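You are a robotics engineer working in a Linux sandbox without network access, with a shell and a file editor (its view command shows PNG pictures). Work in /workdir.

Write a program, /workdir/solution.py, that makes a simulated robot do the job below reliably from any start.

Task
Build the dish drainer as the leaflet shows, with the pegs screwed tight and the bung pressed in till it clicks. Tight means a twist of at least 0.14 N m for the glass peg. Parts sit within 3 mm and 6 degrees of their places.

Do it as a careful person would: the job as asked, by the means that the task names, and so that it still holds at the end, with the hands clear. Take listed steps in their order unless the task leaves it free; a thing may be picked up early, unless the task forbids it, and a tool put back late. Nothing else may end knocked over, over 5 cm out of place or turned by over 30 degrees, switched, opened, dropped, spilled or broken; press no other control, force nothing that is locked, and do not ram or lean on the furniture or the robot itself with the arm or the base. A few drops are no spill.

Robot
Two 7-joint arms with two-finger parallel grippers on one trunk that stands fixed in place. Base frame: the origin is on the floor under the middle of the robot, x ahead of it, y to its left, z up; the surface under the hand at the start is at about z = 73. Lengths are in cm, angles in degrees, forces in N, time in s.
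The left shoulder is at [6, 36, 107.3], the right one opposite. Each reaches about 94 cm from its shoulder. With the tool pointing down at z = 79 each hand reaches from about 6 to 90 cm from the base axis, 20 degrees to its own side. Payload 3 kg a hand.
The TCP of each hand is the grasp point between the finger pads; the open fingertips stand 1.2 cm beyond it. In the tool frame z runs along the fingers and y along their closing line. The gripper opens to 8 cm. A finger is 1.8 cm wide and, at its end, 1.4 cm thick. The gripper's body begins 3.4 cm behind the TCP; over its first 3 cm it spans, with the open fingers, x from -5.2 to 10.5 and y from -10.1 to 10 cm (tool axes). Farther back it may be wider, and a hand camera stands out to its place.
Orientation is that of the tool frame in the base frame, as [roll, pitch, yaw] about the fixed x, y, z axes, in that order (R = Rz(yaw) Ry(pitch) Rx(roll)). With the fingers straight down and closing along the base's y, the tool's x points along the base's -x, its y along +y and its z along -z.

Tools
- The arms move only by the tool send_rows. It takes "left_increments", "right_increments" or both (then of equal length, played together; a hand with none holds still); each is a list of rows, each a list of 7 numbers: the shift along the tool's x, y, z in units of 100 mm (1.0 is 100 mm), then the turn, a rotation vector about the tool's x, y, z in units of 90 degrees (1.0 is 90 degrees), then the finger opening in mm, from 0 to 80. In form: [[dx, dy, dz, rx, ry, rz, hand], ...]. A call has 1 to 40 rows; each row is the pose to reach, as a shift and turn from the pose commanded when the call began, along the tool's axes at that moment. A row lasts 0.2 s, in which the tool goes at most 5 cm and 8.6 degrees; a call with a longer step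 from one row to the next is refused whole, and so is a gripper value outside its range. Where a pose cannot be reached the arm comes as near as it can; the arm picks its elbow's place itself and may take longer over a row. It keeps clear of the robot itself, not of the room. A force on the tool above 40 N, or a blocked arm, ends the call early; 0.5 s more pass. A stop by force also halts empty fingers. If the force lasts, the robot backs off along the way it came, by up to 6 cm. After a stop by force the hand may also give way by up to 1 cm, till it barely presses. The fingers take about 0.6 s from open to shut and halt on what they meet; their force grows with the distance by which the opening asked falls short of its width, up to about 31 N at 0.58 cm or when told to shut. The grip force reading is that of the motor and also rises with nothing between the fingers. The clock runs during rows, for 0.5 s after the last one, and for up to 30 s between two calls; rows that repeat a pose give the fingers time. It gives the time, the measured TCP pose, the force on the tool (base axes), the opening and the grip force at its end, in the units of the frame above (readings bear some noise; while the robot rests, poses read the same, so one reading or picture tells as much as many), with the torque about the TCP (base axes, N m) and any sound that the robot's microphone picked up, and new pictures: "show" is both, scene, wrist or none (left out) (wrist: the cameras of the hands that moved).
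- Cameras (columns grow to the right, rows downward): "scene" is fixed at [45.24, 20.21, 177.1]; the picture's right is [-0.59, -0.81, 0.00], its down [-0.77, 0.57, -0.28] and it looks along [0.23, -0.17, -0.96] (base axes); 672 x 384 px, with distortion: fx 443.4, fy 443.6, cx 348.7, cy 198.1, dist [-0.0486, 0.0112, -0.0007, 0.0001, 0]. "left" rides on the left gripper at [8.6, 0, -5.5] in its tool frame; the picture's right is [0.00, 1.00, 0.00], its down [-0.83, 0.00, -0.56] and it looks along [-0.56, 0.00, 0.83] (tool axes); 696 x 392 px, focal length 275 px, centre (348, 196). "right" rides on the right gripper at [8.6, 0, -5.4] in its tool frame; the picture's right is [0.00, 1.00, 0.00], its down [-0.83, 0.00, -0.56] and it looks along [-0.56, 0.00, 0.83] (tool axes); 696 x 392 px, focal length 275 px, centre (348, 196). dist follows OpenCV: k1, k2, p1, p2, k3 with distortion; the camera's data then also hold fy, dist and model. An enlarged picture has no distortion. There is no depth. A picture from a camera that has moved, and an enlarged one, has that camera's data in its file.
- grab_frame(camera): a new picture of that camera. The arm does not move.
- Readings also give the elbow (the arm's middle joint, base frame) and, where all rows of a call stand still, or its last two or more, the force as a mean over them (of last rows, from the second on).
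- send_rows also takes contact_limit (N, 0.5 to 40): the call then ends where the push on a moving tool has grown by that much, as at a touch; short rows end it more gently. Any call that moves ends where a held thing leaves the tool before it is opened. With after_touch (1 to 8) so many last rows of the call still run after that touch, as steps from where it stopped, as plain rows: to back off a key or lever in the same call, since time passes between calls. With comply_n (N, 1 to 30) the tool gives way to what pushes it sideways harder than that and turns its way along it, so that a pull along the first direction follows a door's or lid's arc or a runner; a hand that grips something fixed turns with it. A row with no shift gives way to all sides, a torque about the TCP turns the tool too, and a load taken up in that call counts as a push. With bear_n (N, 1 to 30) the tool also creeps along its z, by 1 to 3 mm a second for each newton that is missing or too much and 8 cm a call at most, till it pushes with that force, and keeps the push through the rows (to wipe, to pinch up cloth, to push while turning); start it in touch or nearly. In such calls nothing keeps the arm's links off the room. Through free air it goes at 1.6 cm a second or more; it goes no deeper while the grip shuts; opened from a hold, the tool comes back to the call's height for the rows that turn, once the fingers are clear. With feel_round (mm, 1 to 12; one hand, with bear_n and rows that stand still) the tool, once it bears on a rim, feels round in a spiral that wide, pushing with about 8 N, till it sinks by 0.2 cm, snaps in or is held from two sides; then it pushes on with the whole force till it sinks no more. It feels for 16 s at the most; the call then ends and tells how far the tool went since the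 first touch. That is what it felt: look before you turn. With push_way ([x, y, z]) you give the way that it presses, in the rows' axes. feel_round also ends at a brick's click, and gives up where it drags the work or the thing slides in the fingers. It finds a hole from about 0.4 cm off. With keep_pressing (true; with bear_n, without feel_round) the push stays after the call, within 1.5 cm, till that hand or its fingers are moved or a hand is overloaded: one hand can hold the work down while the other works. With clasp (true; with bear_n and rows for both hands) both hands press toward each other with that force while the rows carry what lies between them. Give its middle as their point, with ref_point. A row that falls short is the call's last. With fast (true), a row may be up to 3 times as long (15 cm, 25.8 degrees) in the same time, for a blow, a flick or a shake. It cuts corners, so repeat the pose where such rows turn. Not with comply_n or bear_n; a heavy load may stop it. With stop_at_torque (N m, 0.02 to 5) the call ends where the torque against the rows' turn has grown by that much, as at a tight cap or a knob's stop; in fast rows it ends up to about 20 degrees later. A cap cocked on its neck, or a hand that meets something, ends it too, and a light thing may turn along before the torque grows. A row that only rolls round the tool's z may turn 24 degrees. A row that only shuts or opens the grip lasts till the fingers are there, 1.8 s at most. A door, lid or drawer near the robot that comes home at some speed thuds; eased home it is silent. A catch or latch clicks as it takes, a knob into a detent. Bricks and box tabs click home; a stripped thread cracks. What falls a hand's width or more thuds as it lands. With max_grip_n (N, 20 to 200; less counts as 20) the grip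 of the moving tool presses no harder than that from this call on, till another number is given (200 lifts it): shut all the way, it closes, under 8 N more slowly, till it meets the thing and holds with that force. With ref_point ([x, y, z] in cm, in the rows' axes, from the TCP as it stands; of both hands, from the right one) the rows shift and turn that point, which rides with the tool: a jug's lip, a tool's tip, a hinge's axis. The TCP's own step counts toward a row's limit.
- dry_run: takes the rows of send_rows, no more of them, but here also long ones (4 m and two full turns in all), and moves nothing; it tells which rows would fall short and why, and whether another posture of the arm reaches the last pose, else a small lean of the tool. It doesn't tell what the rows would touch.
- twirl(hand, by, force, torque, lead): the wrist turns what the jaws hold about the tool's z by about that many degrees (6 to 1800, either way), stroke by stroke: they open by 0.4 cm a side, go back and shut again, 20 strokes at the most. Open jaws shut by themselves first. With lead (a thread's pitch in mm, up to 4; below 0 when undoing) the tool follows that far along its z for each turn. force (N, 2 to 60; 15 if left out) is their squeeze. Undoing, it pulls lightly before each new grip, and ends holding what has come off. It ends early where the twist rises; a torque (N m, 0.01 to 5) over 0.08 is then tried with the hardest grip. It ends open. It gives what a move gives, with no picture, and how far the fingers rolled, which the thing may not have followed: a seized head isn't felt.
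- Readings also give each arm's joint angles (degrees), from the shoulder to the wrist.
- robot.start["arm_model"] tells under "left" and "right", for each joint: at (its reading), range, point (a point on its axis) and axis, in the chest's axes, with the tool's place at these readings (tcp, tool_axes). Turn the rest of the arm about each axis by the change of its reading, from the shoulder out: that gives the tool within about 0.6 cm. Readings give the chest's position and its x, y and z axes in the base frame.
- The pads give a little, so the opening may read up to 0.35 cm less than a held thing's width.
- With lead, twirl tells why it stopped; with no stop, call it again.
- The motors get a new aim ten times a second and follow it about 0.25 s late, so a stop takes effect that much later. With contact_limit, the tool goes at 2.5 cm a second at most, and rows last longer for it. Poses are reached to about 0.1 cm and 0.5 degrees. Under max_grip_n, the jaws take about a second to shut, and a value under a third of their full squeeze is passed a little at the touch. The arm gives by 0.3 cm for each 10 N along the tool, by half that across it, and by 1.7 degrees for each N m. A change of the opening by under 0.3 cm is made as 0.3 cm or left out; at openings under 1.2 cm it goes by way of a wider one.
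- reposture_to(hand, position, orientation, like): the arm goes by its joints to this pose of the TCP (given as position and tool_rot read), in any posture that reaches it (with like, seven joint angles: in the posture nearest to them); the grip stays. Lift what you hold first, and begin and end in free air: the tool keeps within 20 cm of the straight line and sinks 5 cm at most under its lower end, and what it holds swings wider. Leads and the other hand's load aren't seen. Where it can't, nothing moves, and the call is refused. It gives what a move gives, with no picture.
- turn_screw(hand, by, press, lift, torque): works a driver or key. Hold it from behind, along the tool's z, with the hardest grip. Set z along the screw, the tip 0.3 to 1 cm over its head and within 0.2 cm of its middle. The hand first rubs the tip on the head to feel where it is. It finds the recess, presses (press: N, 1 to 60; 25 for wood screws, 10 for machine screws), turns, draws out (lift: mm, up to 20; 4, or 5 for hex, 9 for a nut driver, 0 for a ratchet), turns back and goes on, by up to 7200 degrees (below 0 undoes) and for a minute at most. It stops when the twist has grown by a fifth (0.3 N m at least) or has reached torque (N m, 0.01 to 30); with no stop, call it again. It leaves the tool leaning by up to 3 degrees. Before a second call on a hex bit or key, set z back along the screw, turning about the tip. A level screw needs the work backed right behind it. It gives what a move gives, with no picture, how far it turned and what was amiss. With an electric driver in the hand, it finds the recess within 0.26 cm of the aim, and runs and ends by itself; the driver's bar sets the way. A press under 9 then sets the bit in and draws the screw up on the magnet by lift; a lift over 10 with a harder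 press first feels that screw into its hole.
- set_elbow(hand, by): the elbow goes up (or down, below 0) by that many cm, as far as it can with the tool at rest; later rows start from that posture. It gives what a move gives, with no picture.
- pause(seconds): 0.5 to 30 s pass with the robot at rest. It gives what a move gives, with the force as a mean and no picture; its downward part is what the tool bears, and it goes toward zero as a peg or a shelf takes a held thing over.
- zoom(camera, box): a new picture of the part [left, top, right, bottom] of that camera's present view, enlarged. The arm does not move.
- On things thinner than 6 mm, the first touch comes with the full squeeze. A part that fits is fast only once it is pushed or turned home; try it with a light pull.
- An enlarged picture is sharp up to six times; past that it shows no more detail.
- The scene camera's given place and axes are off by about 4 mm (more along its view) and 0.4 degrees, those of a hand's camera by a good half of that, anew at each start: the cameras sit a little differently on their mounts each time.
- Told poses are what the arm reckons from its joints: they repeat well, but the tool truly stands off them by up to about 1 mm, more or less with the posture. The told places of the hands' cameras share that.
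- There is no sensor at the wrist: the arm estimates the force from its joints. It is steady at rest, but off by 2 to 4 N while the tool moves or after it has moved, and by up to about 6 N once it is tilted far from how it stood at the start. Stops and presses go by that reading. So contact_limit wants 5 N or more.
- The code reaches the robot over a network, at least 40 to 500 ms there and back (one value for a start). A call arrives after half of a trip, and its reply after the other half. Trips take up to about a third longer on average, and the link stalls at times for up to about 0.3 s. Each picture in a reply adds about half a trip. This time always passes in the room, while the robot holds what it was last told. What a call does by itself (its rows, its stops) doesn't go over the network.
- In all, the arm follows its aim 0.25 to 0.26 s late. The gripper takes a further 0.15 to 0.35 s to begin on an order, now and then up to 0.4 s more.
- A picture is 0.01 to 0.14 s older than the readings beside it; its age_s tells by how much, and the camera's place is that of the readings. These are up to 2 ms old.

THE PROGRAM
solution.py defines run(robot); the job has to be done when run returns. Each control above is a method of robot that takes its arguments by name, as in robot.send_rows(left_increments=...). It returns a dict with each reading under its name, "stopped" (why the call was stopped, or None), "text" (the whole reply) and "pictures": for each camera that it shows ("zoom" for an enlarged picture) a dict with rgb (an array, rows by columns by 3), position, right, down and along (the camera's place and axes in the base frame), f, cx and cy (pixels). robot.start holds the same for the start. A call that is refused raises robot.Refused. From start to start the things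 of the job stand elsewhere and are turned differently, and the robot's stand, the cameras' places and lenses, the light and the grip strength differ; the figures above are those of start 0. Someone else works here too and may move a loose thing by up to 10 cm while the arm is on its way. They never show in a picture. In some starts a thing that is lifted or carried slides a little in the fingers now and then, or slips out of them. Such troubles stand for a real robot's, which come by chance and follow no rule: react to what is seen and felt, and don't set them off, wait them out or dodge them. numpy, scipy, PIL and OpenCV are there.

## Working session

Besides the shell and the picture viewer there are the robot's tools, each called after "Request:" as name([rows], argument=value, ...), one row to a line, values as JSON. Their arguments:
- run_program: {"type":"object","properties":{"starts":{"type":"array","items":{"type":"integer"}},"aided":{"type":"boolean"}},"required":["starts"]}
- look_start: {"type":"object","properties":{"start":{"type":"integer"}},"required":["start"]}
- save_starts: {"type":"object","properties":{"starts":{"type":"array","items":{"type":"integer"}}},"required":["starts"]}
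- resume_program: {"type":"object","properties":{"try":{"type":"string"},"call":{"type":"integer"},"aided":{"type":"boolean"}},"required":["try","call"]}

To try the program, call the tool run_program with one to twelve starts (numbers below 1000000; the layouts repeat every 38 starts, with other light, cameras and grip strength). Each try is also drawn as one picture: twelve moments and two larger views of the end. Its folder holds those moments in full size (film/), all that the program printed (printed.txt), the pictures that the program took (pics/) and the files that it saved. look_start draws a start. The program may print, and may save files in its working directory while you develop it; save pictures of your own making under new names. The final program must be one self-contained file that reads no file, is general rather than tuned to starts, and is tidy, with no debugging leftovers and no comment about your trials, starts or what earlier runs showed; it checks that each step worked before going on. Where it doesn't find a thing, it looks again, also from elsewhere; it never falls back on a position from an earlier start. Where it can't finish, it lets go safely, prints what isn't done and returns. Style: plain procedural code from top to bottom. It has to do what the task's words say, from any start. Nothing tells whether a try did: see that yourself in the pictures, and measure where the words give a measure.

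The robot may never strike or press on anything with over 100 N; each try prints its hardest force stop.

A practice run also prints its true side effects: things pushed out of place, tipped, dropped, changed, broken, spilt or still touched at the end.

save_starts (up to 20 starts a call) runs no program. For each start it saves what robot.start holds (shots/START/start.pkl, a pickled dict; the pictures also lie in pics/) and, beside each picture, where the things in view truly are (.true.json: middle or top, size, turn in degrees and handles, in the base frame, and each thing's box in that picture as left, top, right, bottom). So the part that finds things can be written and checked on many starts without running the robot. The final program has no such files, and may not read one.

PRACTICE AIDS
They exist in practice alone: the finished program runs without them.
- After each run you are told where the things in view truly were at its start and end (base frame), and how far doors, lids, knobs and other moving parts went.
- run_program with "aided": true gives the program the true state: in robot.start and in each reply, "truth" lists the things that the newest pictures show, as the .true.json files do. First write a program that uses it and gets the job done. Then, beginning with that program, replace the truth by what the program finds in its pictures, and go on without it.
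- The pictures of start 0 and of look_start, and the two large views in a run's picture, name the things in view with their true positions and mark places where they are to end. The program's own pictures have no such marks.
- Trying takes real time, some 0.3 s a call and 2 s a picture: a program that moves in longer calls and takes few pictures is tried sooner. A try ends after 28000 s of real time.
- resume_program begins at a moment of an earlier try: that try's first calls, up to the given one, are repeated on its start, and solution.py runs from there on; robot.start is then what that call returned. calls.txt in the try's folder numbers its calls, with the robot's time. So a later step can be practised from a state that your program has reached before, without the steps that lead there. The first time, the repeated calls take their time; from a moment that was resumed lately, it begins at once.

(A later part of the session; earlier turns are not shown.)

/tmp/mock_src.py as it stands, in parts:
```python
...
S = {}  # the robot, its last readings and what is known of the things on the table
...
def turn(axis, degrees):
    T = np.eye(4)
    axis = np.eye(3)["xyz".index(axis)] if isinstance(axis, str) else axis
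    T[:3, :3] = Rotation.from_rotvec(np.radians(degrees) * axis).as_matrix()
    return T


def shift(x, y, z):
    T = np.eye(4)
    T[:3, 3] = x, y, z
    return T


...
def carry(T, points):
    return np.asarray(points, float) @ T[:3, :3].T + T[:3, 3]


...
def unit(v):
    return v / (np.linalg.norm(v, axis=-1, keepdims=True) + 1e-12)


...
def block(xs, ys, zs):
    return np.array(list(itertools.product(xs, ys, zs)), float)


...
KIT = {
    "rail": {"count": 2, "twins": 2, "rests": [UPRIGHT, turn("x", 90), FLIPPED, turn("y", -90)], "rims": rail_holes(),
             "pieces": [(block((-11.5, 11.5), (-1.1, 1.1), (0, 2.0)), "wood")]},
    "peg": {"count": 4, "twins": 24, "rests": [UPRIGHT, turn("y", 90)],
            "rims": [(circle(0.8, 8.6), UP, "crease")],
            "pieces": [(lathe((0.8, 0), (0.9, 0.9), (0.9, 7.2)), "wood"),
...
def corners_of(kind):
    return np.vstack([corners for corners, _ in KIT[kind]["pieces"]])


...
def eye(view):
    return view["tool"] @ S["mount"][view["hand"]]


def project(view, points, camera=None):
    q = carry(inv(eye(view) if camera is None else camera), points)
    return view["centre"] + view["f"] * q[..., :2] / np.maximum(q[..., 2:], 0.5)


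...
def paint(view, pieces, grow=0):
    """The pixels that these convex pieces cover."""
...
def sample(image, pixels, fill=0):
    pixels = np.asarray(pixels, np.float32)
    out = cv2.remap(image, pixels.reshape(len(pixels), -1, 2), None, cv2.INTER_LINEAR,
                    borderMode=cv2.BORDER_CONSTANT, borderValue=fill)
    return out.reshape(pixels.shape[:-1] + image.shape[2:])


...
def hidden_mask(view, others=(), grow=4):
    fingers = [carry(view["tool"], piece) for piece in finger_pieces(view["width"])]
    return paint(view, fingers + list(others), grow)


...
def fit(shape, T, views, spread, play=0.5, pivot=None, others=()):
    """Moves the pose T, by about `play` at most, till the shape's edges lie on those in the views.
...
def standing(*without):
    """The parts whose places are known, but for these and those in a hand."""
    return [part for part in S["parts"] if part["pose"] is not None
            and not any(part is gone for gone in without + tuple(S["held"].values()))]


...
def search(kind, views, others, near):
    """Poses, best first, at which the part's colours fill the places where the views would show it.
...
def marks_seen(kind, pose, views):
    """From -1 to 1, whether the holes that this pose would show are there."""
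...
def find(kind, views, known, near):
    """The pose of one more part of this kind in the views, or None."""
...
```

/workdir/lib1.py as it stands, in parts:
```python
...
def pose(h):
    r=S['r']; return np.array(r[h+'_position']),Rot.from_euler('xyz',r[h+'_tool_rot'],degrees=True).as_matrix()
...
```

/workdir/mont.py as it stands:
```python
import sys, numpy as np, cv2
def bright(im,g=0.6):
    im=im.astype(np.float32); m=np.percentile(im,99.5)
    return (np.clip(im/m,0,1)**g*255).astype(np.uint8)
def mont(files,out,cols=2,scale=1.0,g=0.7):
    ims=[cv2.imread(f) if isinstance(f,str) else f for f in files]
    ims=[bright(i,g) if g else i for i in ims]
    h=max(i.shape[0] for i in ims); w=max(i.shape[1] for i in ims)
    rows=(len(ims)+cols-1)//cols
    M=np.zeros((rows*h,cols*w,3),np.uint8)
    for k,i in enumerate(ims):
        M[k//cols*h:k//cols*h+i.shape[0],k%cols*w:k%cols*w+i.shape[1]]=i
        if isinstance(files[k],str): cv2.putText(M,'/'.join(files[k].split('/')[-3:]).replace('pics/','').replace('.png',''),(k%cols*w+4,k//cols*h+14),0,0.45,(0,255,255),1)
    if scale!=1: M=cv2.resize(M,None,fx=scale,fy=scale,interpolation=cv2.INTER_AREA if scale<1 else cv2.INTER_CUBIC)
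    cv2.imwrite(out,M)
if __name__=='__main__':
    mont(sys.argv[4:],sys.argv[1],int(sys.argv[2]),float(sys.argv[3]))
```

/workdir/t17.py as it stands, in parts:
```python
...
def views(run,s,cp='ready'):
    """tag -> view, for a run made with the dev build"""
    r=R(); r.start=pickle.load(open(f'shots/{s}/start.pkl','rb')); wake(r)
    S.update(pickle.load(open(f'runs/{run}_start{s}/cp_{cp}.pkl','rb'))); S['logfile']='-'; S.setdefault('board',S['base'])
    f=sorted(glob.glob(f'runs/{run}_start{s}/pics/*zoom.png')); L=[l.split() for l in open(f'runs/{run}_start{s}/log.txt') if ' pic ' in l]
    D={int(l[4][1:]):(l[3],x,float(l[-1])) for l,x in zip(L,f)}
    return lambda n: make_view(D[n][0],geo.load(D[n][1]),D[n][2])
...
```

```bash
cd /workdir; cat t17.py t45.py t50.py; cat src/20_vision.py
```

```text
from t10 import *
def views(run,s,cp='ready'):
    """tag -> view, for a run made with the dev build"""
    r=R(); r.start=pickle.load(open(f'shots/{s}/start.pkl','rb')); wake(r)
    S.update(pickle.load(open(f'runs/{run}_start{s}/cp_{cp}.pkl','rb'))); S['logfile']='-'; S.setdefault('board',S['base'])
    f=sorted(glob.glob(f'runs/{run}_start{s}/pics/*zoom.png')); L=[l.split() for l in open(f'runs/{run}_start{s}/log.txt') if ' pic ' in l]
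    D={int(l[4][1:]):(l[3],x,float(l[-1])) for l,x in zip(L,f)}
    return lambda n: make_view(D[n][0],geo.load(D[n][1]),D[n][2])
if __name__=='__main__':
    ims=[]
    for run,s,n in (('009',0,87),('010',7,355)):
        v=views(run,s)(n); im=np.clip(v['rgb']*1.2,0,255).astype(np.uint8)[170:392,270:430,::-1]; k=4
        im=cv2.resize(im,None,fx=k,fy=k,interpolation=cv2.INTER_CUBIC)
        T=v['tool']@inv(facing((0,0,7.5)))
        for r,z in ((.9,0),(.9,7.22),(.93,8.28),(.79,8.6)):
            for p in project(v,carry(T,circle(r,z,40))): cv2.circle(im,tuple(np.round((p-(270,170)+.5)*k-.5).astype(int)),1,(255,0,255),-1)
        ims.append(im)
    cv2.imwrite('v/a.png',np.hstack(ims))
from t20 import *
import re
def takes(kind,pat='01[367]'):
    for f in sorted(glob.glob(f'runs/{pat}_start*/log.txt')):
        run,s=re.search(r'(\d+)_start(\d+)',f).groups()
        for l in open(f):
            m=re.search(r'#(\d+) take %s \w+ q([\d.]+) \[[^]]*\] \[([^]]*)\]'%kind,l)
            if m: yield run,int(s),int(m[1]),float(m[2]),np.array(m[3].split(),float)
"""merits of true and false finds in the survey views: t50.py KINDS RUN_startS..."""
from t36 import *
kinds=sys.argv[1].split(',') if sys.argv[1]!='all' else list(KIT)
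for f in sys.argv[2:]:
    run,s=f[:3],int(f.split('start')[1]); W=survey_views(run,s); tr=truth(s); log='/tmp/f%d.log'%os.getpid(); open(log,'w').close(); S['logfile']=log
    S['parts']=[{"kind": kind, "pose": None, "seen": None, "fitted": False, "sure": False} for kind in kinds for _ in range(KIT[kind]["count"]+1)]; S['held']={}
    for hand in ('right','left'):
        survey.__globals__['look_around']=lambda *a:W[hand]
        survey(hand,(1,28*side_of(hand),0))
    good={};bad=[]
    for l in open(log):
        l=l.replace('[',' ').replace(']',' ').split()
        if 'find' in l and len(l)>l.index('find')+4:
            l=l[l.index('find'):]; c=np.array(l[3:6],float); ok=any(l[1] in t['name'] and np.linalg.norm(c-t['centre'])<.6 for t in tr)
            if ok: good.setdefault(l[1],[]).append(float(l[2]))
            else: bad.append('%s %s %s'%(l[1],l[2],c-S['board'][:3,3]))
    print(f,' '.join('%s%d:%.2f'%(k[:3],len(v),min(v)) for k,v in good.items()),'| BAD',bad,flush=True)
# ---------------------------------------------------------------- pictures

# hue of each material against white, as log red/green and log blue/green, and the spread of each
HUES = {"wood": (0.32, -0.50, 0.20, 0.20), "mint": (-0.30, -0.18, 0.10, 0.10), "green": (-0.42, -0.28, 0.17, 0.15),
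        "orange": (0.75, -0.80, 0.24, 0.50), "board": (-0.14, 0.10, 0.07, 0.07), "white": (0.0, 0.0, 0.08, 0.08)}


def camera_pose(picture):
    T = shift(*picture["position"])
    T[:3, :3] = Rotation.from_matrix(np.c_[picture["right"], picture["down"], picture["along"]]).as_matrix()
    return T


def make_view(hand, picture, width):
    """A picture together with the tool pose and finger opening at which it was taken."""
    return {"hand": hand, "rgb": picture["rgb"].astype(np.float32), "f": picture["f"], "width": width,
            "centre": np.array([picture["cx"], picture["cy"]]) - 0.5,
            "tool": camera_pose(picture) @ inv(S["told_mount"][hand])}


def eye(view):
    return view["tool"] @ S["mount"][view["hand"]]


def project(view, points, camera=None):
    q = carry(inv(eye(view) if camera is None else camera), points)
    return view["centre"] + view["f"] * q[..., :2] / np.maximum(q[..., 2:], 0.5)


def on_level(view, pixels, z):
    """Where the rays through these pixels meet the level z."""
    camera = eye(view)
    flat = (np.asarray(pixels, float) - view["centre"]) / view["f"]
    rays = np.concatenate([flat, np.ones_like(flat[..., :1])], -1) @ camera[:3, :3].T
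    return camera[:3, 3] + rays * (z - camera[2, 3]) / np.minimum(rays[..., 2:], -1e-3)


def white_level(rgb):
    """The colour of the table top, the largest bright area above the fingers."""
    pixels = rgb[:260].reshape(-1, 3).astype(float) + 2
    return np.median(pixels[pixels.sum(1) > np.percentile(pixels.sum(1), 75)], axis=0)


def likeness(hand, rgb, material):
    """How much these colours look like the material, from 0 to 1."""
    c = (rgb + 2) / S["white"][hand]
    level = c[..., 1]
    red, blue = np.log(c[..., 0] / level), np.log(c[..., 2] / level)
    if material == "dark":
        return np.clip((0.45 - c.max(-1)) / 0.15, 0, 1) * np.exp(-(np.hypot(red, blue) / 0.25) ** 4)
    a, b, spread_a, spread_b = HUES[material]
    if material == "green":  # it pales where it is brightly lit
        a, b = (hue * (1.25 - np.minimum(level, 0.8)) for hue in (a, b))
    like = np.exp(-0.7 * np.hypot((red - a) / spread_a, (blue - b) / spread_b) ** 4)
    if material == "white":
        like = like * np.clip((level - 0.3) / 0.15, 0, 1)
    return like


def mask_of(view, material):
    if material not in view:
        rgb = cv2.GaussianBlur(view["rgb"], (0, 0), 0.8)
        view[material] = likeness(view["hand"], rgb, material)
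        if material == "dark":  # a rod is darker than what lies on both sides of it, a shadow is not
            around = cv2.morphologyEx(rgb.sum(2), cv2.MORPH_CLOSE, np.ones((int(view["f"] / 40) * 2 + 1,) * 2))
            view[material] *= np.clip((0.8 - rgb.sum(2) / (around + 1)) / 0.2, 0, 1)
    return view[material]


def hull_of(view, corners):
    pixels = project(view, corners).astype(np.float32)
    order = cv2.convexHull(pixels, returnPoints=False).ravel()
    return pixels[order], order


def paint(view, pieces, grow=0):
    """The pixels that these convex pieces cover."""
    canvas = np.zeros(view["rgb"].shape[:2], np.uint8)
    for corners in pieces:
        if carry(inv(eye(view)), corners)[:, 2].max() > 1:
            cv2.fillConvexPoly(canvas, np.round(hull_of(view, corners)[0] * 4).astype(np.int32), 1, shift=2)
    return cv2.dilate(canvas, np.ones((2 * grow + 1,) * 2, np.uint8)) if grow else canvas


def sample(image, pixels, fill=0):
    pixels = np.asarray(pixels, np.float32)
    out = cv2.remap(image, pixels.reshape(len(pixels), -1, 2), None, cv2.INTER_LINEAR,
                    borderMode=cv2.BORDER_CONSTANT, borderValue=fill)
    return out.reshape(pixels.shape[:-1] + image.shape[2:])


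def finger_pieces(width):
    """Pads, finger ends and finger roots, in the tool's frame."""
    pieces = []
    for side in (-1, 1):
        def slab(y0, y1, z):
            return block((-0.9, 0.9), (side * (width / 2 + y0), side * (width / 2 + y1)), (z,))
        pieces += [np.vstack([slab(0.05, 1.4, 1.2), slab(0.05, 1.4, -0.6)]),
                   np.vstack([slab(0.8, 1.5, -0.6), slab(1.5, 3.0, -3.4)])]
    return pieces


def hidden_mask(view, others=(), grow=4):
    fingers = [carry(view["tool"], piece) for piece in finger_pieces(view["width"])]
    return paint(view, fingers + list(others), grow)


def behind_stand(view, points):
    """Whether the line of sight to each point meets one of the stands on the board."""
    camera = np.float32(carry(inv(S["board"]), eye(view)[:3, 3]))
    rays = np.moveaxis(np.float32(carry(inv(S["board"]), points)) - camera, -1, 0) + 1e-9
    hidden = False
    for stand in STANDS:
        a, b = ([side / ray for side, ray in zip(corner - camera, rays)] for corner in np.float32(stand[[0, -1]]))
        hidden |= np.minimum(a, b).max(0) < np.minimum(np.maximum(a, b).min(0), 1)
    return hidden


# ---------------------------------------------------------------- fitting shapes to edges

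def walk(view, T, starts, ends, inside, gap=7.0):
    """Points about `gap` pixels apart along segments, with their normals away from the pixel `inside`."""
    a, b = project(view, carry(T, starts)), project(view, carry(T, ends))
    length = np.minimum(np.linalg.norm(b - a, axis=1), 3000) + 1e-9
    reached = np.r_[0, np.cumsum(length)]
    at = np.arange(gap / 2, reached[-1], gap)
    k = np.searchsorted(reached, at) - 1
    share = ((at - reached[k]) / length[k])[:, None]
    depth_a, depth_b = (np.maximum(carry(inv(eye(view)) @ T, p[k])[:, 2:], 0.5) for p in (starts, ends))
    share = share * depth_a / (share * depth_a + (1 - share) * depth_b)
    normals = unit((b - a)[k] @ np.array([[0, 1], [-1, 0]]))
    normals *= np.sign(np.sum(normals * (a[k] - inside), axis=1))[:, None]
    return starts[k] + share * (ends[k] - starts[k]), normals


def outline(view, shape, T, hidden):
    """The shape's visible outline and the rims of its holes: (points, normals, material) in groups."""
    groups = []
    pieces = [carry(T, corners) for corners, _ in shape["pieces"]]
    distances = [np.linalg.norm(piece.mean(0) - eye(view)[:3, 3]) for piece in pieces]
    for i, (corners, material) in enumerate(shape["pieces"]):
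        if material is None:
            continue
        hull, order = hull_of(view, pieces[i])
        points, normals = walk(view, T, corners[order], corners[np.roll(order, -1)], hull.mean(0))
        if len(points):
            covered = paint(view, [pieces[j] for j, (_, its) in enumerate(shape["pieces"])
                                   if j != i and (its == material or distances[j] < distances[i])])
            keep = sample(covered, project(view, carry(T, points)) + 2.5 * normals) == 0
            groups.append((points[keep], normals[keep], material))
    for rim, facing, material in shape.get("rims", ()):
        if unit(eye(view)[:3, 3] - carry(T, rim.mean(0))) @ T[:3, :3] @ facing > 0.3:
            middle = project(view, carry(T, rim.mean(0)))
            groups.append(walk(view, T, rim, np.roll(rim, -1, 0), middle, 4.0) + (material,))
    visible = []
    for points, normals, material in groups:
        if len(points):
            world = carry(T, points)
            pixels = project(view, world)
            keep = (sample(hidden, pixels, 1) == 0) & (carry(inv(eye(view)), world)[:, 2] > 2)
            keep &= np.all((pixels > 5) & (pixels < np.array(hidden.shape[::-1]) - 6), axis=1)
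            keep &= ~behind_stand(view, world)
            if material == "white":  # it shows against the board, not against the table
                behind = carry(inv(S["board"]), on_level(view, pixels + 4 * normals, S["board"][2, 3]))
                keep &= np.all((behind > BOARD.min(0))[:, :2] & (behind < BOARD.max(0))[:, :2], axis=1)
            if keep.any():
                visible.append((points[keep], normals[keep], material))
    return visible


def find_edges(view, pixels, normals, material, reach):
    """Offsets along the normals to the edge that has the material on its inner side; nan where there is none."""
    steps = np.arange(-reach - 3, reach + 3.01, 0.5)
    across = normals @ np.array([[0, 1], [-1, 0]])
    grid = (pixels[:, None, None] + steps[:, None, None] * normals[:, None, None]
            + np.array([-1.5, 0, 1.5])[:, None] * across[:, None, None])
    colours = sample(view["rgb"], np.clip(grid, 0, np.array(view["rgb"].shape[1::-1]) - 1)).mean(2)
    inner, outer = colours[:, :-12], colours[:, 12:]
    rise = np.sum((colours[:, 8:-4] - colours[:, 4:-8]) * unit(outer - inner), -1)
    brighter = np.log((outer.sum(-1) + 9) / (inner.sum(-1) + 9))
    if material == "hole":
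        gate = np.clip(brighter / 0.15, 0, 1)
    elif material == "dark":
        gate = np.clip(brighter / 0.15, 0, 1) * likeness(view["hand"], inner, "dark")
    elif material == "white":
        gate = np.clip(-brighter / 0.15, 0, 1) * likeness(view["hand"], inner, "white")
    elif material == "crease":
        gate = 1.0
    elif material == "pale":
        gate = likeness(view["hand"], inner, "white")
    else:
        gate = likeness(view["hand"], inner, material) * (1 - 0.8 * likeness(view["hand"], outer, material))
    strength = rise * gate / S["white"][view["hand"]][1]
    rows = np.arange(len(pixels))
    best = np.argmax(strength * np.exp(-0.5 * (steps[6:-6] / reach) ** 2), axis=1)
    found = strength[rows, best] > 0.03
    for _ in range(3):
        best = np.clip(best, 1, rise.shape[1] - 2)
        best = best - 1 + np.argmax([rise[rows, best - 1], rise[rows, best], rise[rows, best + 1]], axis=0)
    found &= (best > 0) & (best < rise.shape[1] - 1)
    best = np.clip(best, 1, rise.shape[1] - 2)
    low, peak, high = rise[rows, best - 1], rise[rows, best], rise[rows, best + 1]
    vertex = np.clip(0.5 * (high - low) / np.maximum(2 * peak - low - high, 1e-6), -1, 1)
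    return np.where(found, steps[6:-6][best] + 0.5 * vertex, np.nan)


def match(view, groups, T, reach):
    """Pairs outline points with edges: (points, normals, the edges' places along the normals)."""
    points, normals, places = [np.zeros((0, 3))], [np.zeros((0, 2))], [np.zeros(0)]
    for p, n, material in groups:
        pixels = project(view, carry(T, p))
        points.append(p)
        normals.append(n)
        places.append(np.sum(pixels * n, 1) + find_edges(view, pixels, n, material, reach))
    return np.vstack(points), np.vstack(normals), np.concatenate(places)


def misses(view, pairs, T, camera=None):
    points, normals, places = pairs
    return np.sum(project(view, carry(T, points), camera) * normals, 1) - places


def solve(errors, x, spread, scale):
    """Robust least squares on pixel errors, with x drawn toward zero by its spread."""
    for _ in range(3):
        r = errors(x)
        seen = np.isfinite(r)
        J = np.stack([(errors(x + 1e-3 * e) - r)[seen] / 1e-3 for e in np.eye(len(x))], 1)
        weights = 1 / (1 + (r[seen] / scale) ** 2) ** 2
        x = x - np.linalg.solve(J.T * weights @ J + np.diag(spread ** -2.0),
                                J.T @ (weights * r[seen]) + x / spread ** 2)
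    return x


def fit(shape, T, views, spread, play=0.5, pivot=None, others=()):
    """Moves the pose T, by about `play` at most, till the shape's edges lie on those in the views.

    `spread` is how far it may shift along and turn about the axes of `pivot`. Returns the pose and the
    share of the outline that found its edge."""
    pivot = shift(*T[:3, 3]) if pivot is None else pivot
    spread = np.maximum(spread, 1e-4)
    hidden = [hidden_mask(view, others) for view in views]

    def posed(x):
        return pivot @ nudge(x) @ inv(pivot) @ T

    def errors(x):
        return np.concatenate([misses(view, p, posed(x)) for view, p in zip(views, pairs)])

    x = np.zeros(6)
    scale = np.mean([view["f"] / np.linalg.norm(eye(view)[:3, 3] - pivot[:3, 3]) for view in views])
    for share in (1.0, 1.0, 0.5, 0.25, 0.0, 0.0):
        reach = round(max(3, max(share * play, 0.08) * scale))
        pairs = [match(view, outline(view, shape, posed(x), mask), posed(x), reach)
                 for view, mask in zip(views, hidden)]
        x = solve(errors, x, spread, 0.5 * reach)
    last = errors(x)
    for view, p in zip(views, pairs): draw(view, p, posed(x))  # dbg
    return posed(x), np.sum(np.abs(last) < max(1.2, 0.065 * scale)) / max(len(last), 15)
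```

```bash
cd /workdir; sed -i "s#open(f'shots/{s}/start.pkl','rb')); wake(r)#open(f'shots/{s if s<20 else 0}/start.pkl','rb')); wake(r)#" t17.py; cat > t62.py <<'EOF'
"""holder finds replayed: merits of each attitude"""
from t17 import *
import re,sys
def cases(pat):
    for d in sorted(glob.glob(f'runs/{pat}_start*')):
        run,s=d[5:8],int(d.split('start')[1]); pics=[]; cp='ready'; prev=None
        for l in open(d+'/log.txt'):
            m=re.search(r' pic (\w+) d(\d+)',l)
            if m: pics.append(int(m[2]))
            m=re.search(r'CHECKPOINT (s\d+)',l)
            if m: cp=m[1]
            m=re.search(r'#(\d+) find holder ([\d.]+) \[(.*?)\] \[(.*?)\]',l)
            if m and cp!='ready': yield run,s,cp,pics[-3:],np.array(m[3].split(),float),np.array(m[4].split(),float)
            if ' find ' in l or ' take ' in l or ' in ' in l or 'STEP' in l: 
                if ' find ' not in l or 'find base' in l: pics=[]
                else: prev=list(pics)
            if re.search(r'   [lr] \d',l) and prev and pics==prev: pics=[]; prev=None
if __name__=='__main__':
  for pat in sys.argv[1:]:
    for run,s,cp,pics,c,z in cases(pat):
        V=views(run,s,cp); vs=[V(n) for n in pics]; S['verbose']=1; log='/tmp/h%d.log'%os.getpid(); open(log,'w').close(); S['logfile']=log
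        if not vs: continue
        find('holder',vs,[p for p in standing() if p['kind']!='holder'],(c[0],c[1],10))
        best={}
        for l in open(log):
            m=re.search(r'guess holder (\S+) (\S+) (\S+) \[(.*?)\] \[(.*?)\]',l)
            if m:
                k=tuple(np.round(np.array(m[5].split(),float)).astype(int).tolist()); best[k]=max(best.get(k,(0,)),(float(m[3]),float(m[1]),float(m[2])))
        print(run,s,pics,'d%.0f'%np.linalg.norm(eye(vs[0])[:3,3]-c),np.round(z,1),sorted(((v,k) for k,v in best.items()),reverse=True)[:3],flush=True)
EOF
(python3 t62.py 016 019 > /tmp/a.txt 2>&1 &  python3 t62.py 020 > /tmp/b.txt 2>&1; wait); cat /tmp/a.txt /tmp/b.txt | cut -c1-190
```

```text
016 14 [306, 308, 310] d32 [0. 0. 1.] [((2.03, 0.87, 0.78), (0, 0, 1)), ((1.64, 0.84, 0.8), (0, 0, -1)), ((1.21, 0.73, 0.56), (-1, 0, 0))]
016 14 [313, 315, 317] d23 [ 0. -0.  1.] [((1.63, 0.87, 0.6), (0, 0, 1)), ((1.54, 0.87, 0.68), (0, 0, -1)), ((1.11, 0.72, 0.4), (1, 0, 0))]
016 14 [325, 327, 329] d35 [-0.  0.  1.] [((2.04, 0.87, 0.76), (0, 0, 1)), ((1.62, 0.86, 0.82), (0, 0, -1)), ((1.14, 0.7, 0.53), (1, 0, 0))]
016 14 [331, 333, 335] d24 [ 0. -0. -1.] [((1.58, 0.83, 0.59), (0, 0, 1)), ((1.54, 0.85, 0.74), (0, 0, -1)), ((0.95, 0.75, 0.28), (-1, 0, 0))]
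016 14 [368, 370, 372] d35 [-0.  0.  1.] [((1.66, 0.92, 0.62), (0, 0, 1)), ((1.66, 0.88, 0.86), (0, 0, -1)), ((1.28, 0.8, 0.48), (1, 0, 0))]
016 14 [374, 376, 378] d24 [ 0.  0. -1.] [((1.49, 0.92, 0.66), (0, 0, -1)), ((1.43, 0.95, 0.46), (0, 0, 1)), ((1.08, 0.75, 0.32), (1, 0, 0))]
019 21 [371, 373, 375] d34 [-0.  0.  1.] [((2.06, 0.77, 0.85), (0, 0, 1)), ((1.52, 0.71, 0.81), (0, 0, -1)), ((1.14, 0.6, 0.54), (1, -1, 0))]
019 21 [378, 380, 382] d23 [0. 0. 1.] [((1.37, 0.79, 0.5), (0, 0, 1)), ((1.2, 0.71, 0.49), (0, 0, -1)), ((0.86, 0.61, 0.26), (-1, 1, 0))]
019 22 [342, 344, 346] d34 [-0. -0.  1.] [((2.06, 0.81, 0.81), (0, 0, 1)), ((1.45, 0.74, 0.71), (0, 0, -1)), ((0.87, 0.64, 0.39), (-1, 1, 0))]
019 22 [349, 351, 353] d23 [-0.  0.  1.] [((1.55, 0.82, 0.56), (0, 0, 1)), ((1.34, 0.77, 0.57), (0, 0, -1)), ((0.47, 0.64, 0.24), (-1, 1, 0))]
020 114 [377, 379, 381] d32 [-0.  0.  1.] [((2.0, 0.85, 0.81), (0, 0, 1)), ((1.69, 0.82, 0.87), (0, 0, -1)), ((1.18, 0.68, 0.5), (0, 1, 0))]
020 114 [384, 386, 388] d23 [0. 0. 1.] [((1.74, 0.84, 0.64), (0, 0, 1)), ((1.63, 0.83, 0.79), (0, 0, -1)), ((1.0, 0.67, 0.33), (0, 1, 0))]
020 116 [433, 435, 437] d36 [-0.  0.  1.] [((1.93, 0.8, 0.73), (0, 0, 1)), ((1.5, 0.77, 0.8), (0, 0, -1)), ((1.13, 0.71, 0.42), (0, -1, 0))]
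020 116 [440, 443, 445] d23 [-0.  0.  1.] [((1.44, 0.82, 0.52), (0, 0, 1)), ((1.42, 0.82, 0.64), (0, 0, -1)), ((0.96, 0.69, 0.28), (0, 1, 0))]
020 116 [458, 460, 462] d34 [-0.  0.  1.] [((1.96, 0.81, 0.76), (0, 0, 1)), ((1.54, 0.78, 0.76), (0, 0, -1)), ((1.05, 0.71, 0.5), (0, -1, 0))]
020 116 [464, 466, 468] d23 [-0.  0.  1.] [((1.47, 0.84, 0.52), (0, 0, 1)), ((1.43, 0.8, 0.68), (0, 0, -1)), ((0.82, 0.72, 0.26), (0, -1, 0))]
020 119 [237, 239, 241] d34 [-0.   0.2  1. ] [((1.94, 0.77, 0.78), (0, 0, 1)), ((1.42, 0.72, 0.73), (0, 0, -1)), ((1.19, 0.71, 0.47), (0, -1, 0))]
020 119 [244, 246, 248] d23 [-0.   0.1  1. ] [((1.5, 0.76, 0.57), (0, 0, 1)), ((1.41, 0.73, 0.69), (0, 0, -1)), ((0.65, 0.7, 0.24), (0, -1, 0))]
020 119 [703, 705, 707] d36 [-0. -0.  1.] [((2.03, 0.89, 0.74), (0, 0, 1)), ((1.51, 0.86, 0.83), (0, 0, -1)), ((1.17, 0.71, 0.4), (-1, 0, 0))]
020 119 [710, 712, 714] d23 [-0.  0.  1.] [((1.94, 0.91, 0.67), (0, 0, 1)), ((1.48, 0.89, 0.66), (0, 0, -1)), ((1.07, 0.72, 0.25), (0, -1, 0))]
020 120 [480, 482, 485] d35 [-0.  0.  1.] [((1.85, 0.88, 0.68), (0, 0, 1)), ((1.67, 0.86, 0.81), (0, 0, -1)), ((1.15, 0.7, 0.38), (0, -1, 0))]
020 120 [487, 489, 491] d23 [ 0. -0. -1.] [((1.63, 0.88, 0.74), (0, 0, -1)), ((1.62, 0.9, 0.62), (0, 0, 1)), ((0.98, 0.72, 0.26), (0, -1, 0))]
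020 120 [505, 507, 510] d33 [-0.  0.  1.] [((1.78, 0.85, 0.7), (0, 0, 1)), ((1.64, 0.79, 0.85), (0, 0, -1)), ((1.0, 0.66, 0.32), (0, -1, 0))]
020 120 [513, 515, 517] d23 [0. 0. 1.] [((1.6, 0.86, 0.62), (0, 0, 1)), ((1.58, 0.84, 0.75), (0, 0, -1)), ((1.13, 0.7, 0.36), (0, -1, 0))]
020 121 [764, 767, 769] d45 [-0.  0.  1.] [((1.87, 0.74, 0.79), (0, 0, 1)), ((1.49, 0.72, 0.85), (0, 0, -1)), ((1.1, 0.74, 0.37), (-1, 1, 0))]
020 121 [771, 773, 775] d45 [-0.  0.  1.] [((1.82, 0.7, 0.79), (0, 0, 1)), ((1.52, 0.73, 0.81), (0, 0, -1)), ((1.09, 0.73, 0.35), (-1, 1, 0))]
020 121 [783, 785, 788] d45 [-0.  0.  1.] [((1.76, 0.7, 0.76), (0, 0, 1)), ((1.47, 0.74, 0.84), (0, 0, -1)), ((1.06, 0.73, 0.33), (-1, 1, 0))]
020 121 [794] d45 [-0.  0.  1.] [((2.26, 0.93, 0.84), (0, 0, 1)), ((1.82, 0.92, 0.89), (0, 1, 0)), ((1.76, 0.93, 0.7), (0, -1, 0))]
020 121 [797] d30 [-0.  0.  1.] [((2.12, 0.95, 0.78), (0, 0, 1)), ((1.68, 0.94, 0.81), (0, 0, -1)), ((1.24, 0.93, 0.47), (1, -1, 0))]
020 123 [577, 579, 581] d36 [-1.   0.2 -0. ] [((1.78, 0.92, 0.74), (-1, 0, 0)), ((1.67, 0.88, 0.78), (1, 0, 0)), ((0.96, 0.73, 0.23), (0, 0, -1))]
020 123 [583, 586, 588] d23 [ 1.  -0.2 -0. ] [((1.63, 0.92, 0.7), (1, 0, 0)), ((1.33, 0.95, 0.57), (-1, 0, 0))]
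020 125 [428, 430, 432] d33 [-1. -0.  0.] [((1.89, 0.9, 0.87), (-1, 0, 0)), ((1.83, 0.88, 0.96), (1, 0, 0)), ((0.8, 0.74, 0.24), (0, 0, -1))]
020 125 [434, 436, 438] d23 [ 1.  0. -0.] [((1.75, 0.97, 0.79), (1, 0, 0)), ((1.09, 0.97, 0.5), (-1, 0, 0)), ((0.67, 0.8, 0.14), (0, 1, 0))]
020 125 [447, 449, 451] d36 [1. 0. 0.] [((1.78, 0.92, 0.86), (1, 0, 0)), ((1.6, 0.93, 0.69), (-1, 0, 0)), ((0.89, 0.73, 0.46), (0, 0, -1))]
020 125 [454, 457, 459] d23 [ 1.  0. -0.] [((1.73, 0.97, 0.77), (1, 0, 0)), ((1.1, 0.97, 0.48), (-1, 0, 0)), ((0.69, 0.78, 0.15), (0, 1, 0))]
020 125 [468, 470, 472] d36 [1. 0. 0.] [((1.77, 0.93, 0.84), (1, 0, 0)), ((1.66, 0.93, 0.71), (-1, 0, 0)), ((0.83, 0.75, 0.38), (0, 0, -1))]
020 125 [475, 478, 480] d23 [ 1.  0. -0.] [((1.75, 0.96, 0.79), (1, 0, 0)), ((1.13, 0.96, 0.53), (-1, 0, 0)), ((0.64, 0.79, 0.12), (0, 1, 0))]
020 125 [488, 490, 492] d36 [ 1.  0. -0.] [((1.82, 0.94, 0.88), (1, 0, 0)), ((1.66, 0.94, 0.71), (-1, 0, 0)), ((0.89, 0.75, 0.44), (0, 0, -1))]
020 125 [495, 498, 500] d23 [ 1.   0.1 -0. ] [((1.73, 0.96, 0.77), (1, 0, 0)), ((1.45, 0.97, 0.56), (-1, 0, 0))]
020 125 [508, 511, 514] d36 [1.  0.1 0. ] [((1.77, 0.92, 0.85), (1, 0, 0)), ((1.62, 0.91, 0.7), (-1, 0, 0)), ((1.26, 0.74, 0.47), (0, 1, 0))]
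020 125 [517, 520, 522] d23 [ 1.   0.1 -0. ] [((1.72, 0.96, 0.76), (1, 0, 0)), ((1.03, 0.97, 0.48), (-1, 0, 0))]
020 125 [530, 532, 534] d36 [ 1.   0.1 -0. ] [((1.78, 0.93, 0.86), (1, 0, 0)), ((1.63, 0.93, 0.69), (-1, 0, 0)), ((1.29, 0.73, 0.46), (0, 1, 0))]
020 125 [537, 540, 542] d23 [ 1.   0.1 -0. ] [((1.72, 0.94, 0.78), (1, 0, 0)), ((1.04, 0.95, 0.49), (-1, 0, 0))]
020 125 [550, 552, 555] d36 [ 1.   0.1 -0. ] [((1.77, 0.92, 0.85), (1, 0, 0)), ((1.56, 0.92, 0.68), (-1, 0, 0)), ((1.25, 0.73, 0.44), (0, 1, 0))]
020 125 [558, 561, 563] d23 [ 1.   0.1 -0. ] [((1.75, 0.96, 0.79), (1, 0, 0)), ((1.0, 0.96, 0.49), (-1, 0, 0)), ((0.63, 0.79, 0.15), (0, 1, 0))]
020 125 [572, 574, 576] d36 [ 1.   0.1 -0. ] [((1.8, 0.91, 0.88), (1, 0, 0)), ((1.59, 0.92, 0.71), (-1, 0, 0)), ((0.87, 0.75, 0.42), (0, 0, -1))]
020 125 [578, 581, 583] d23 [ 1.   0.1 -0. ] [((1.67, 0.96, 0.71), (1, 0, 0)), ((0.97, 0.96, 0.49), (-1, 0, 0)), ((0.67, 0.79, 0.15), (0, 1, 0))]
020 125 [593, 595, 597] d36 [ 1.   0.1 -0. ] [((1.79, 0.9, 0.88), (1, 0, 0)), ((1.39, 0.9, 0.65), (-1, 0, 0)), ((1.29, 0.73, 0.54), (0, 1, 0))]
020 125 [600, 602, 604] d23 [ 1.   0.1 -0. ] [((1.69, 0.97, 0.72), (1, 0, 0)), ((1.1, 0.97, 0.53), (-1, 0, 0)), ((1.07, 0.79, 0.23), (0, 1, 0))]
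020 125 [614, 616, 618] d36 [ 1.   0.1 -0. ] [((1.81, 0.92, 0.89), (1, 0, 0)), ((1.52, 0.92, 0.67), (-1, 0, 0)), ((0.78, 0.76, 0.32), (0, 0, -1))]
020 125 [621, 624, 626] d23 [ 1.   0.1 -0. ] [((1.72, 0.97, 0.75), (1, 0, 0)), ((1.05, 0.96, 0.54), (-1, 0, 0))]
020 125 [636, 638, 640] d36 [1.  0.1 0. ] [((1.8, 0.93, 0.87), (1, 0, 0)), ((1.68, 0.94, 0.76), (-1, 0, 0)), ((0.81, 0.76, 0.35), (0, 0, -1))]
020 125 [642, 645, 647] d23 [ 1.   0.1 -0. ] [((1.67, 0.97, 0.71), (1, 0, 0)), ((1.07, 0.97, 0.51), (-1, 0, 0)), ((0.88, 0.78, 0.23), (0, 1, 0))]
020 125 [657, 659, 661] d36 [ 1.   0.1 -0. ] [((1.8, 0.92, 0.87), (1, 0, 0)), ((1.56, 0.93, 0.66), (-1, 0, 0)), ((0.87, 0.76, 0.41), (0, 0, -1))]
020 125 [663, 666, 668] d23 [ 1.   0.1 -0. ] [((1.69, 0.98, 0.72), (1, 0, 0)), ((1.04, 0.98, 0.46), (-1, 0, 0))]
020 125 [678, 680, 682] d36 [1. 0. 0.] [((1.79, 0.91, 0.88), (1, 0, 0)), ((1.5, 0.92, 0.67), (-1, 0, 0)), ((0.81, 0.77, 0.34), (0, 0, -1))]
020 125 [684, 686, 688] d23 [ 1.   0.1 -0. ] [((1.68, 0.97, 0.71), (1, 0, 0)), ((1.08, 0.97, 0.54), (-1, 0, 0))]
020 125 [698, 700, 702] d36 [1. 0. 0.] [((1.78, 0.92, 0.87), (1, 0, 0)), ((1.59, 0.92, 0.7), (-1, 0, 0)), ((1.22, 0.73, 0.43), (0, 1, 0))]
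020 125 [704, 707, 709] d23 [ 1.   0.1 -0. ] [((1.61, 0.97, 0.64), (1, 0, 0)), ((1.06, 0.97, 0.5), (-1, 0, 0)), ((0.68, 0.8, 0.15), (0, 1, 0))]
020 128 [470, 472, 474] d35 [-0.  0.  1.] [((1.92, 0.84, 0.77), (0, 0, 1)), ((1.56, 0.8, 0.76), (0, 0, -1)), ((1.07, 0.67, 0.35), (0, -1, 0))]
020 128 [476, 478, 480] d23 [ 0. -0.  1.] [((1.89, 0.86, 0.74), (0, 0, 1)), ((1.5, 0.83, 0.73), (0, 0, -1)), ((1.27, 0.68, 0.38), (0, -1, 0))]
020 135 [629, 631, 633] d35 [-0.  0.  1.] [((1.79, 0.88, 0.66), (0, 0, 1)), ((1.61, 0.85, 0.76), (0, 0, -1)), ((1.16, 0.7, 0.46), (0, -1, 0))]
020 135 [635, 637, 639] d23 [-0. -0. -1.] [((1.42, 0.86, 0.56), (0, 0, -1)), ((1.41, 0.82, 0.55), (0, 0, 1)), ((1.0, 0.72, 0.28), (0, -1, 0))]
020 135 [658, 660, 662] d36 [0. 1. 0.] [((1.8, 0.92, 0.73), (0, 1, 0)), ((1.57, 0.91, 0.67), (0, -1, 0)), ((1.18, 0.74, 0.44), (0, 0, -1))]
020 135 [664, 667, 669] d23 [0. 1. 0.] [((1.87, 0.95, 0.69), (0, 1, 0)), ((1.41, 0.95, 0.71), (0, -1, 0)), ((1.2, 0.9, 0.3), (0, 0, -1))]
020 139 [563, 565, 568] d33 [-0.  0.  1.] [((1.78, 0.9, 0.71), (0, 0, 1)), ((1.69, 0.87, 0.82), (0, 0, -1)), ((1.09, 0.7, 0.35), (0, -1, 0))]
020 139 [571, 573, 575] d23 [0. 0. 1.] [((1.77, 0.89, 0.61), (0, 0, 1)), ((1.52, 0.86, 0.66), (0, 0, -1)), ((0.79, 0.72, 0.23), (0, -1, 0))]
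020 143 [499, 501, 504] d35 [-0.  0.  1.] [((1.93, 0.83, 0.78), (0, 0, 1)), ((1.61, 0.79, 0.82), (0, 0, -1)), ((0.96, 0.63, 0.34), (0, -1, 0))]
020 143 [507, 509, 511] d23 [0. 0. 1.] [((1.6, 0.82, 0.62), (0, 0, 1)), ((1.44, 0.77, 0.67), (0, 0, -1)), ((0.95, 0.64, 0.41), (0, -1, 0))]
```

```bash
cd /workdir; cat > t63.py <<'EOF'
from t62 import *
import mont
ims=[]
for run,s,cp,pics,c in (('016',14,'s11',[374,376,378],(48.5,6.6)),('020',135,'s11',[635,637,639],None),('020',120,'s11',[487,489,491],None)):
    for r2,s2,cp2,p2,c2,z in cases(run):
        if (s2,p2)==(s,pics): break
    V=views(run,s,cp2); vs=[V(n) for n in pics]; S['logfile']='/dev/null'
    T=find('holder',vs,[p for p in standing() if p['kind']!='holder'],(c2[0],c2[1],10))
    if T[2,2]<0: T=T@shift(0,0,8.95)@turn('x',180)
    vs=[V(n) for n in pics]
    T,q=fit(KIT['holder'],T,vs,(1,1,0,0,0,10),0.6); print(q,marks_seen('holder',T,vs))
    ims+=[v['dbg'][:,120:576] for v in vs]
mont.mont(ims,'/tmp/m.png',3,1.0)
EOF
python3 t63.py
```

```text
0.3993231810490694 -0.39104477611940297
0.4525790349417637 0.0
0.6099173553719008 0.21282798833819241
```

View /tmp/m.png

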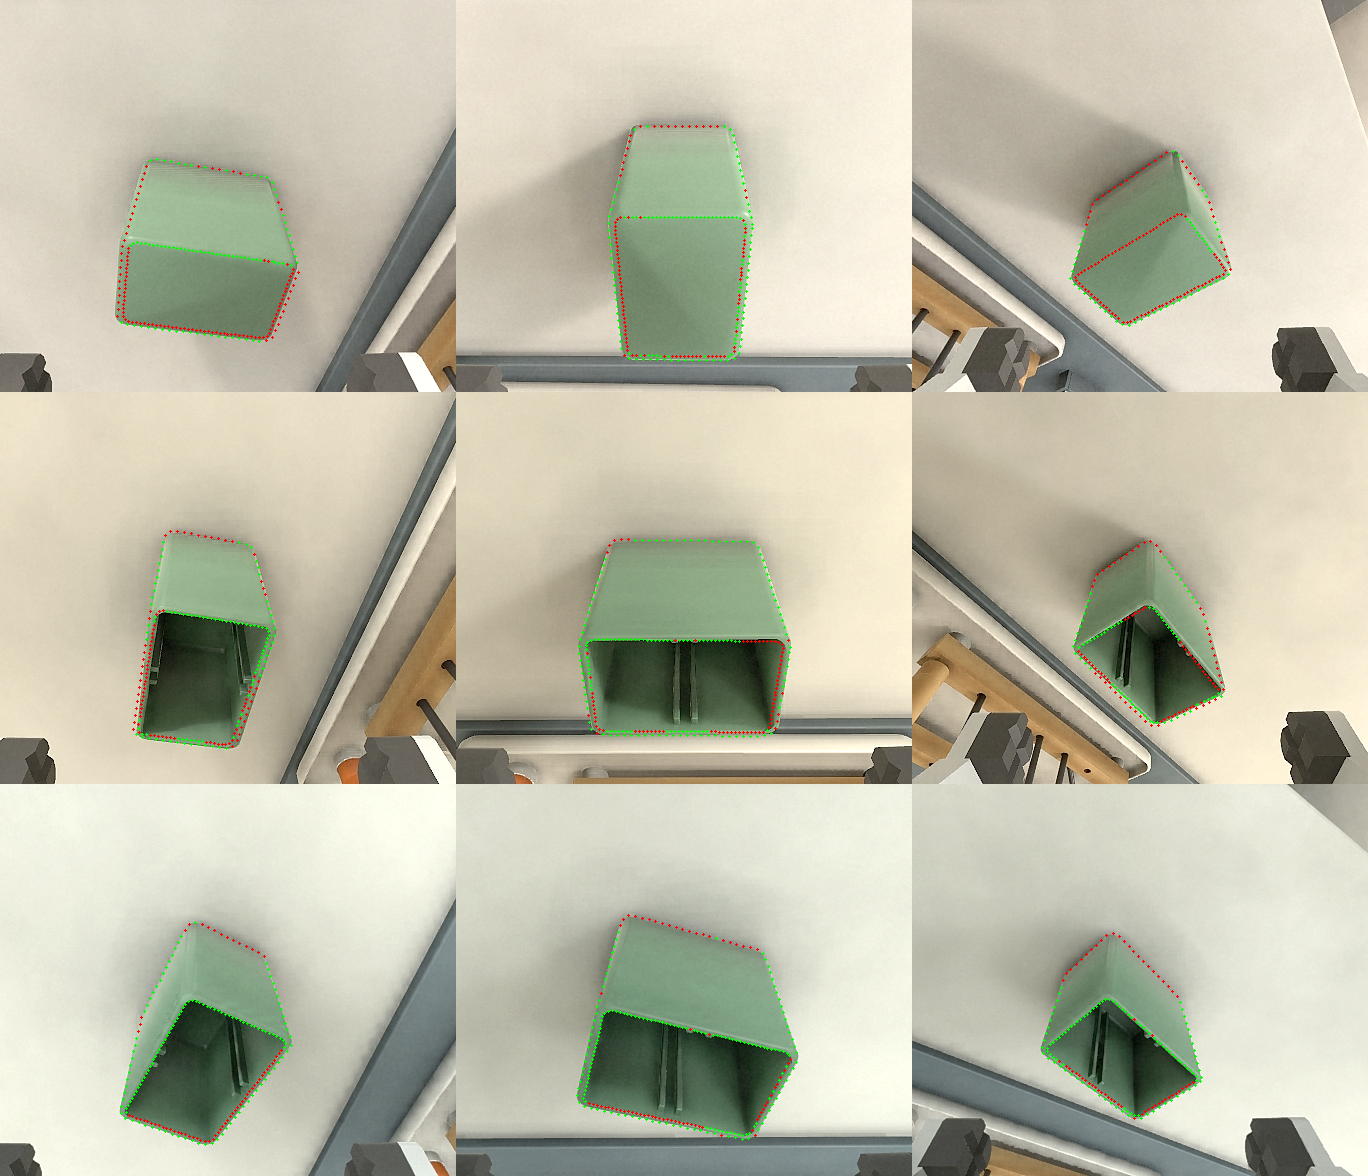

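```bash
cd /workdir; cat > t64.py <<'EOF'
from t62 import *
def stats(pose,vs):
    out=[]
    for view,(z,way) in itertools.product(vs,((8.95,1),(0,-1))):
        face=carry(pose,block(np.linspace(-3.4,3.4,12),np.linspace(-2.1,2.1,8),(z,)))
        c=way*unit(eye(view)[:3,3]-face.mean(0))@pose[:3,2]
        if c>0.1:
            px=project(view,face); lv=sample(view['rgb'][...,1],px)[sample(hidden_mask(view),px,1)==0]
            body=view['rgb'][...,1][(paint(view,[carry(pose,corners_of('holder'))])>hidden_mask(view))]
            if len(lv)>40: out.append('%s c%.1f w%.2f b%.2f'%('OPEN' if way>0 else 'shut',c,np.percentile(lv,15)/S['white'][view['hand']][1],np.percentile(lv,15)/np.percentile(body,75)))
    return out
seen={}
for pat in sys.argv[1:]:
    for run,s,cp,pics,c,z in cases(pat):
        seen[run,s]=seen.get((run,s),0)+1
        if seen[run,s]>(6 if s==14 else 4): continue
        V=views(run,s,cp); vs=[V(n) for n in pics]; S['logfile']='/dev/null'
        T=find('holder',vs,[p for p in standing() if p['kind']!='holder'],(c[0],c[1],10))
        print(run,s,pics[-1],np.round(T[:3,2]).astype(int),' | '.join(stats(T,vs)),flush=True)
EOF
(python3 t64.py 016 019 > /tmp/a.txt 2>&1 &  python3 t64.py 020 > /tmp/b.txt 2>&1; wait); cat /tmp/a.txt /tmp/b.txt | cut -c1-190
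```

```text
016 14 310 [0 0 1] OPEN c0.8 w0.16 b0.20 | OPEN c0.8 w0.12 b0.18 | OPEN c0.7 w0.11 b0.22
016 14 317 [0 0 1] OPEN c0.7 w0.14 b0.17 | OPEN c0.7 w0.08 b0.11 | OPEN c0.7 w0.06 b0.12
016 14 329 [0 0 1] OPEN c0.7 w0.16 b0.20 | OPEN c0.7 w0.11 b0.17 | OPEN c0.7 w0.06 b0.13
016 14 335 [0 0 1] OPEN c0.7 w0.09 b0.13 | OPEN c0.7 w0.09 b0.12 | OPEN c0.7 w0.05 b0.11
016 14 372 [ 0  0 -1] shut c0.8 w0.54 b0.67 | shut c0.7 w0.55 b0.81 | shut c0.7 w0.59 b0.85
016 14 378 [ 0  0 -1] shut c0.7 w0.48 b0.59 | shut c0.8 w0.49 b0.64 | shut c0.8 w0.52 b0.82
019 21 375 [0 0 1] OPEN c0.8 w0.07 b0.13 | OPEN c0.6 w0.22 b0.46 | OPEN c0.6 w0.14 b0.27
019 21 382 [0 0 1] OPEN c0.7 w0.05 b0.10 | OPEN c0.8 w0.15 b0.29 | OPEN c0.7 w0.09 b0.19
019 22 346 [0 0 1] OPEN c0.7 w0.06 b0.16 | OPEN c0.8 w0.15 b0.31 | OPEN c0.7 w0.08 b0.16
019 22 353 [0 0 1] OPEN c0.7 w0.06 b0.13 | OPEN c0.8 w0.12 b0.26 | OPEN c0.8 w0.07 b0.15
020 114 381 [0 0 1] OPEN c0.8 w0.09 b0.16 | OPEN c0.7 w0.22 b0.33 | OPEN c0.7 w0.09 b0.17
020 114 388 [0 0 1] OPEN c0.8 w0.06 b0.11 | OPEN c0.8 w0.12 b0.17 | OPEN c0.8 w0.04 b0.10
020 116 437 [0 0 1] OPEN c0.7 w0.12 b0.25 | OPEN c0.8 w0.17 b0.33 | OPEN c0.8 w0.07 b0.16
020 116 445 [0 0 1] OPEN c0.8 w0.06 b0.13 | OPEN c0.7 w0.14 b0.23 | OPEN c0.7 w0.07 b0.16
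020 116 462 [0 0 1] OPEN c0.7 w0.12 b0.24 | OPEN c0.7 w0.20 b0.39 | OPEN c0.7 w0.08 b0.19
020 116 468 [0 0 1] OPEN c0.8 w0.08 b0.15 | OPEN c0.8 w0.14 b0.24 | OPEN c0.7 w0.06 b0.15
020 119 241 [0 0 1] OPEN c0.8 w0.10 b0.15 | OPEN c0.7 w0.20 b0.31 | OPEN c0.6 w0.13 b0.25
020 119 248 [0 0 1] OPEN c0.9 w0.04 b0.08 | OPEN c0.7 w0.12 b0.20 | OPEN c0.6 w0.09 b0.19
020 119 707 [0 0 1] OPEN c0.7 w0.18 b0.36 | OPEN c0.7 w0.22 b0.41 | OPEN c0.7 w0.09 b0.17
020 119 714 [0 0 1] OPEN c0.7 w0.16 b0.27 | OPEN c0.8 w0.12 b0.23 | OPEN c0.8 w0.09 b0.21
020 120 485 [0 0 1] OPEN c0.7 w0.15 b0.28 | OPEN c0.8 w0.18 b0.32 | OPEN c0.8 w0.18 b0.25
020 120 491 [ 0  0 -1] shut c0.7 w0.12 b0.22 | shut c0.8 w0.11 b0.21 | shut c0.8 w0.08 b0.14
020 120 510 [0 0 1] OPEN c0.8 w0.09 b0.17 | OPEN c0.8 w0.15 b0.27 | OPEN c0.8 w0.13 b0.22
020 120 517 [0 0 1] OPEN c0.7 w0.14 b0.24 | OPEN c0.7 w0.11 b0.23 | OPEN c0.8 w0.07 b0.14
020 121 769 [0 0 1] OPEN c0.9 w0.12 b0.26 | OPEN c1.0 w0.07 b0.21
020 121 775 [0 0 1] OPEN c0.6 w0.11 b0.20 | OPEN c0.9 w0.14 b0.31 | OPEN c1.0 w0.09 b0.25
020 121 788 [0 0 1] OPEN c0.6 w0.16 b0.29 | OPEN c0.9 w0.14 b0.29 | OPEN c1.0 w0.10 b0.26
020 121 794 [0 0 1] OPEN c0.5 w0.10 b0.25
020 123 581 [-1  0  0] OPEN c0.2 w0.71 b1.09 | OPEN c0.5 w0.52 b0.78 | OPEN c0.2 w0.69 b1.02
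020 123 588 [1 0 0] shut c0.4 w0.60 b0.90
020 125 432 [-1  0  0] OPEN c0.2 w0.50 b0.75 | OPEN c0.6 w0.49 b0.56 | OPEN c0.2 w0.66 b0.73
020 125 438 [1 0 0] shut c0.4 w0.41 b0.63
020 125 451 [1 0 0] shut c0.5 w0.40 b0.64
020 125 459 [1 0 0] shut c0.4 w0.42 b0.65
020 128 474 [0 0 1] OPEN c0.7 w0.16 b0.36 | OPEN c0.7 w0.19 b0.37 | OPEN c0.7 w0.08 b0.18
020 128 480 [0 0 1] OPEN c0.7 w0.13 b0.25 | OPEN c0.7 w0.16 b0.29 | OPEN c0.7 w0.08 b0.21
020 135 633 [0 0 1] OPEN c0.8 w0.08 b0.12 | OPEN c0.8 w0.22 b0.33 | OPEN c0.7 w0.09 b0.14
020 135 639 [ 0  0 -1] shut c0.7 w0.12 b0.17 | shut c0.7 w0.12 b0.21 | shut c0.7 w0.08 b0.15
020 135 662 [0 1 0] OPEN c0.5 w0.20 b0.36 | shut c0.4 w0.36 b0.52
020 135 669 [0 1 0] OPEN c0.4 w0.24 b0.39 | shut c0.3 w0.40 b0.62
020 139 568 [0 0 1] OPEN c0.8 w0.16 b0.25 | OPEN c0.7 w0.26 b0.39 | OPEN c0.7 w0.16 b0.22
020 139 575 [0 0 1] OPEN c0.8 w0.13 b0.21 | OPEN c0.8 w0.14 b0.22 | OPEN c0.8 w0.10 b0.18
020 143 504 [0 0 1] OPEN c0.7 w0.15 b0.27 | OPEN c0.8 w0.18 b0.37 | OPEN c0.8 w0.11 b0.22
020 143 511 [0 0 1] OPEN c0.7 w0.11 b0.23 | OPEN c0.7 w0.14 b0.29 | OPEN c0.7 w0.06 b0.13
```

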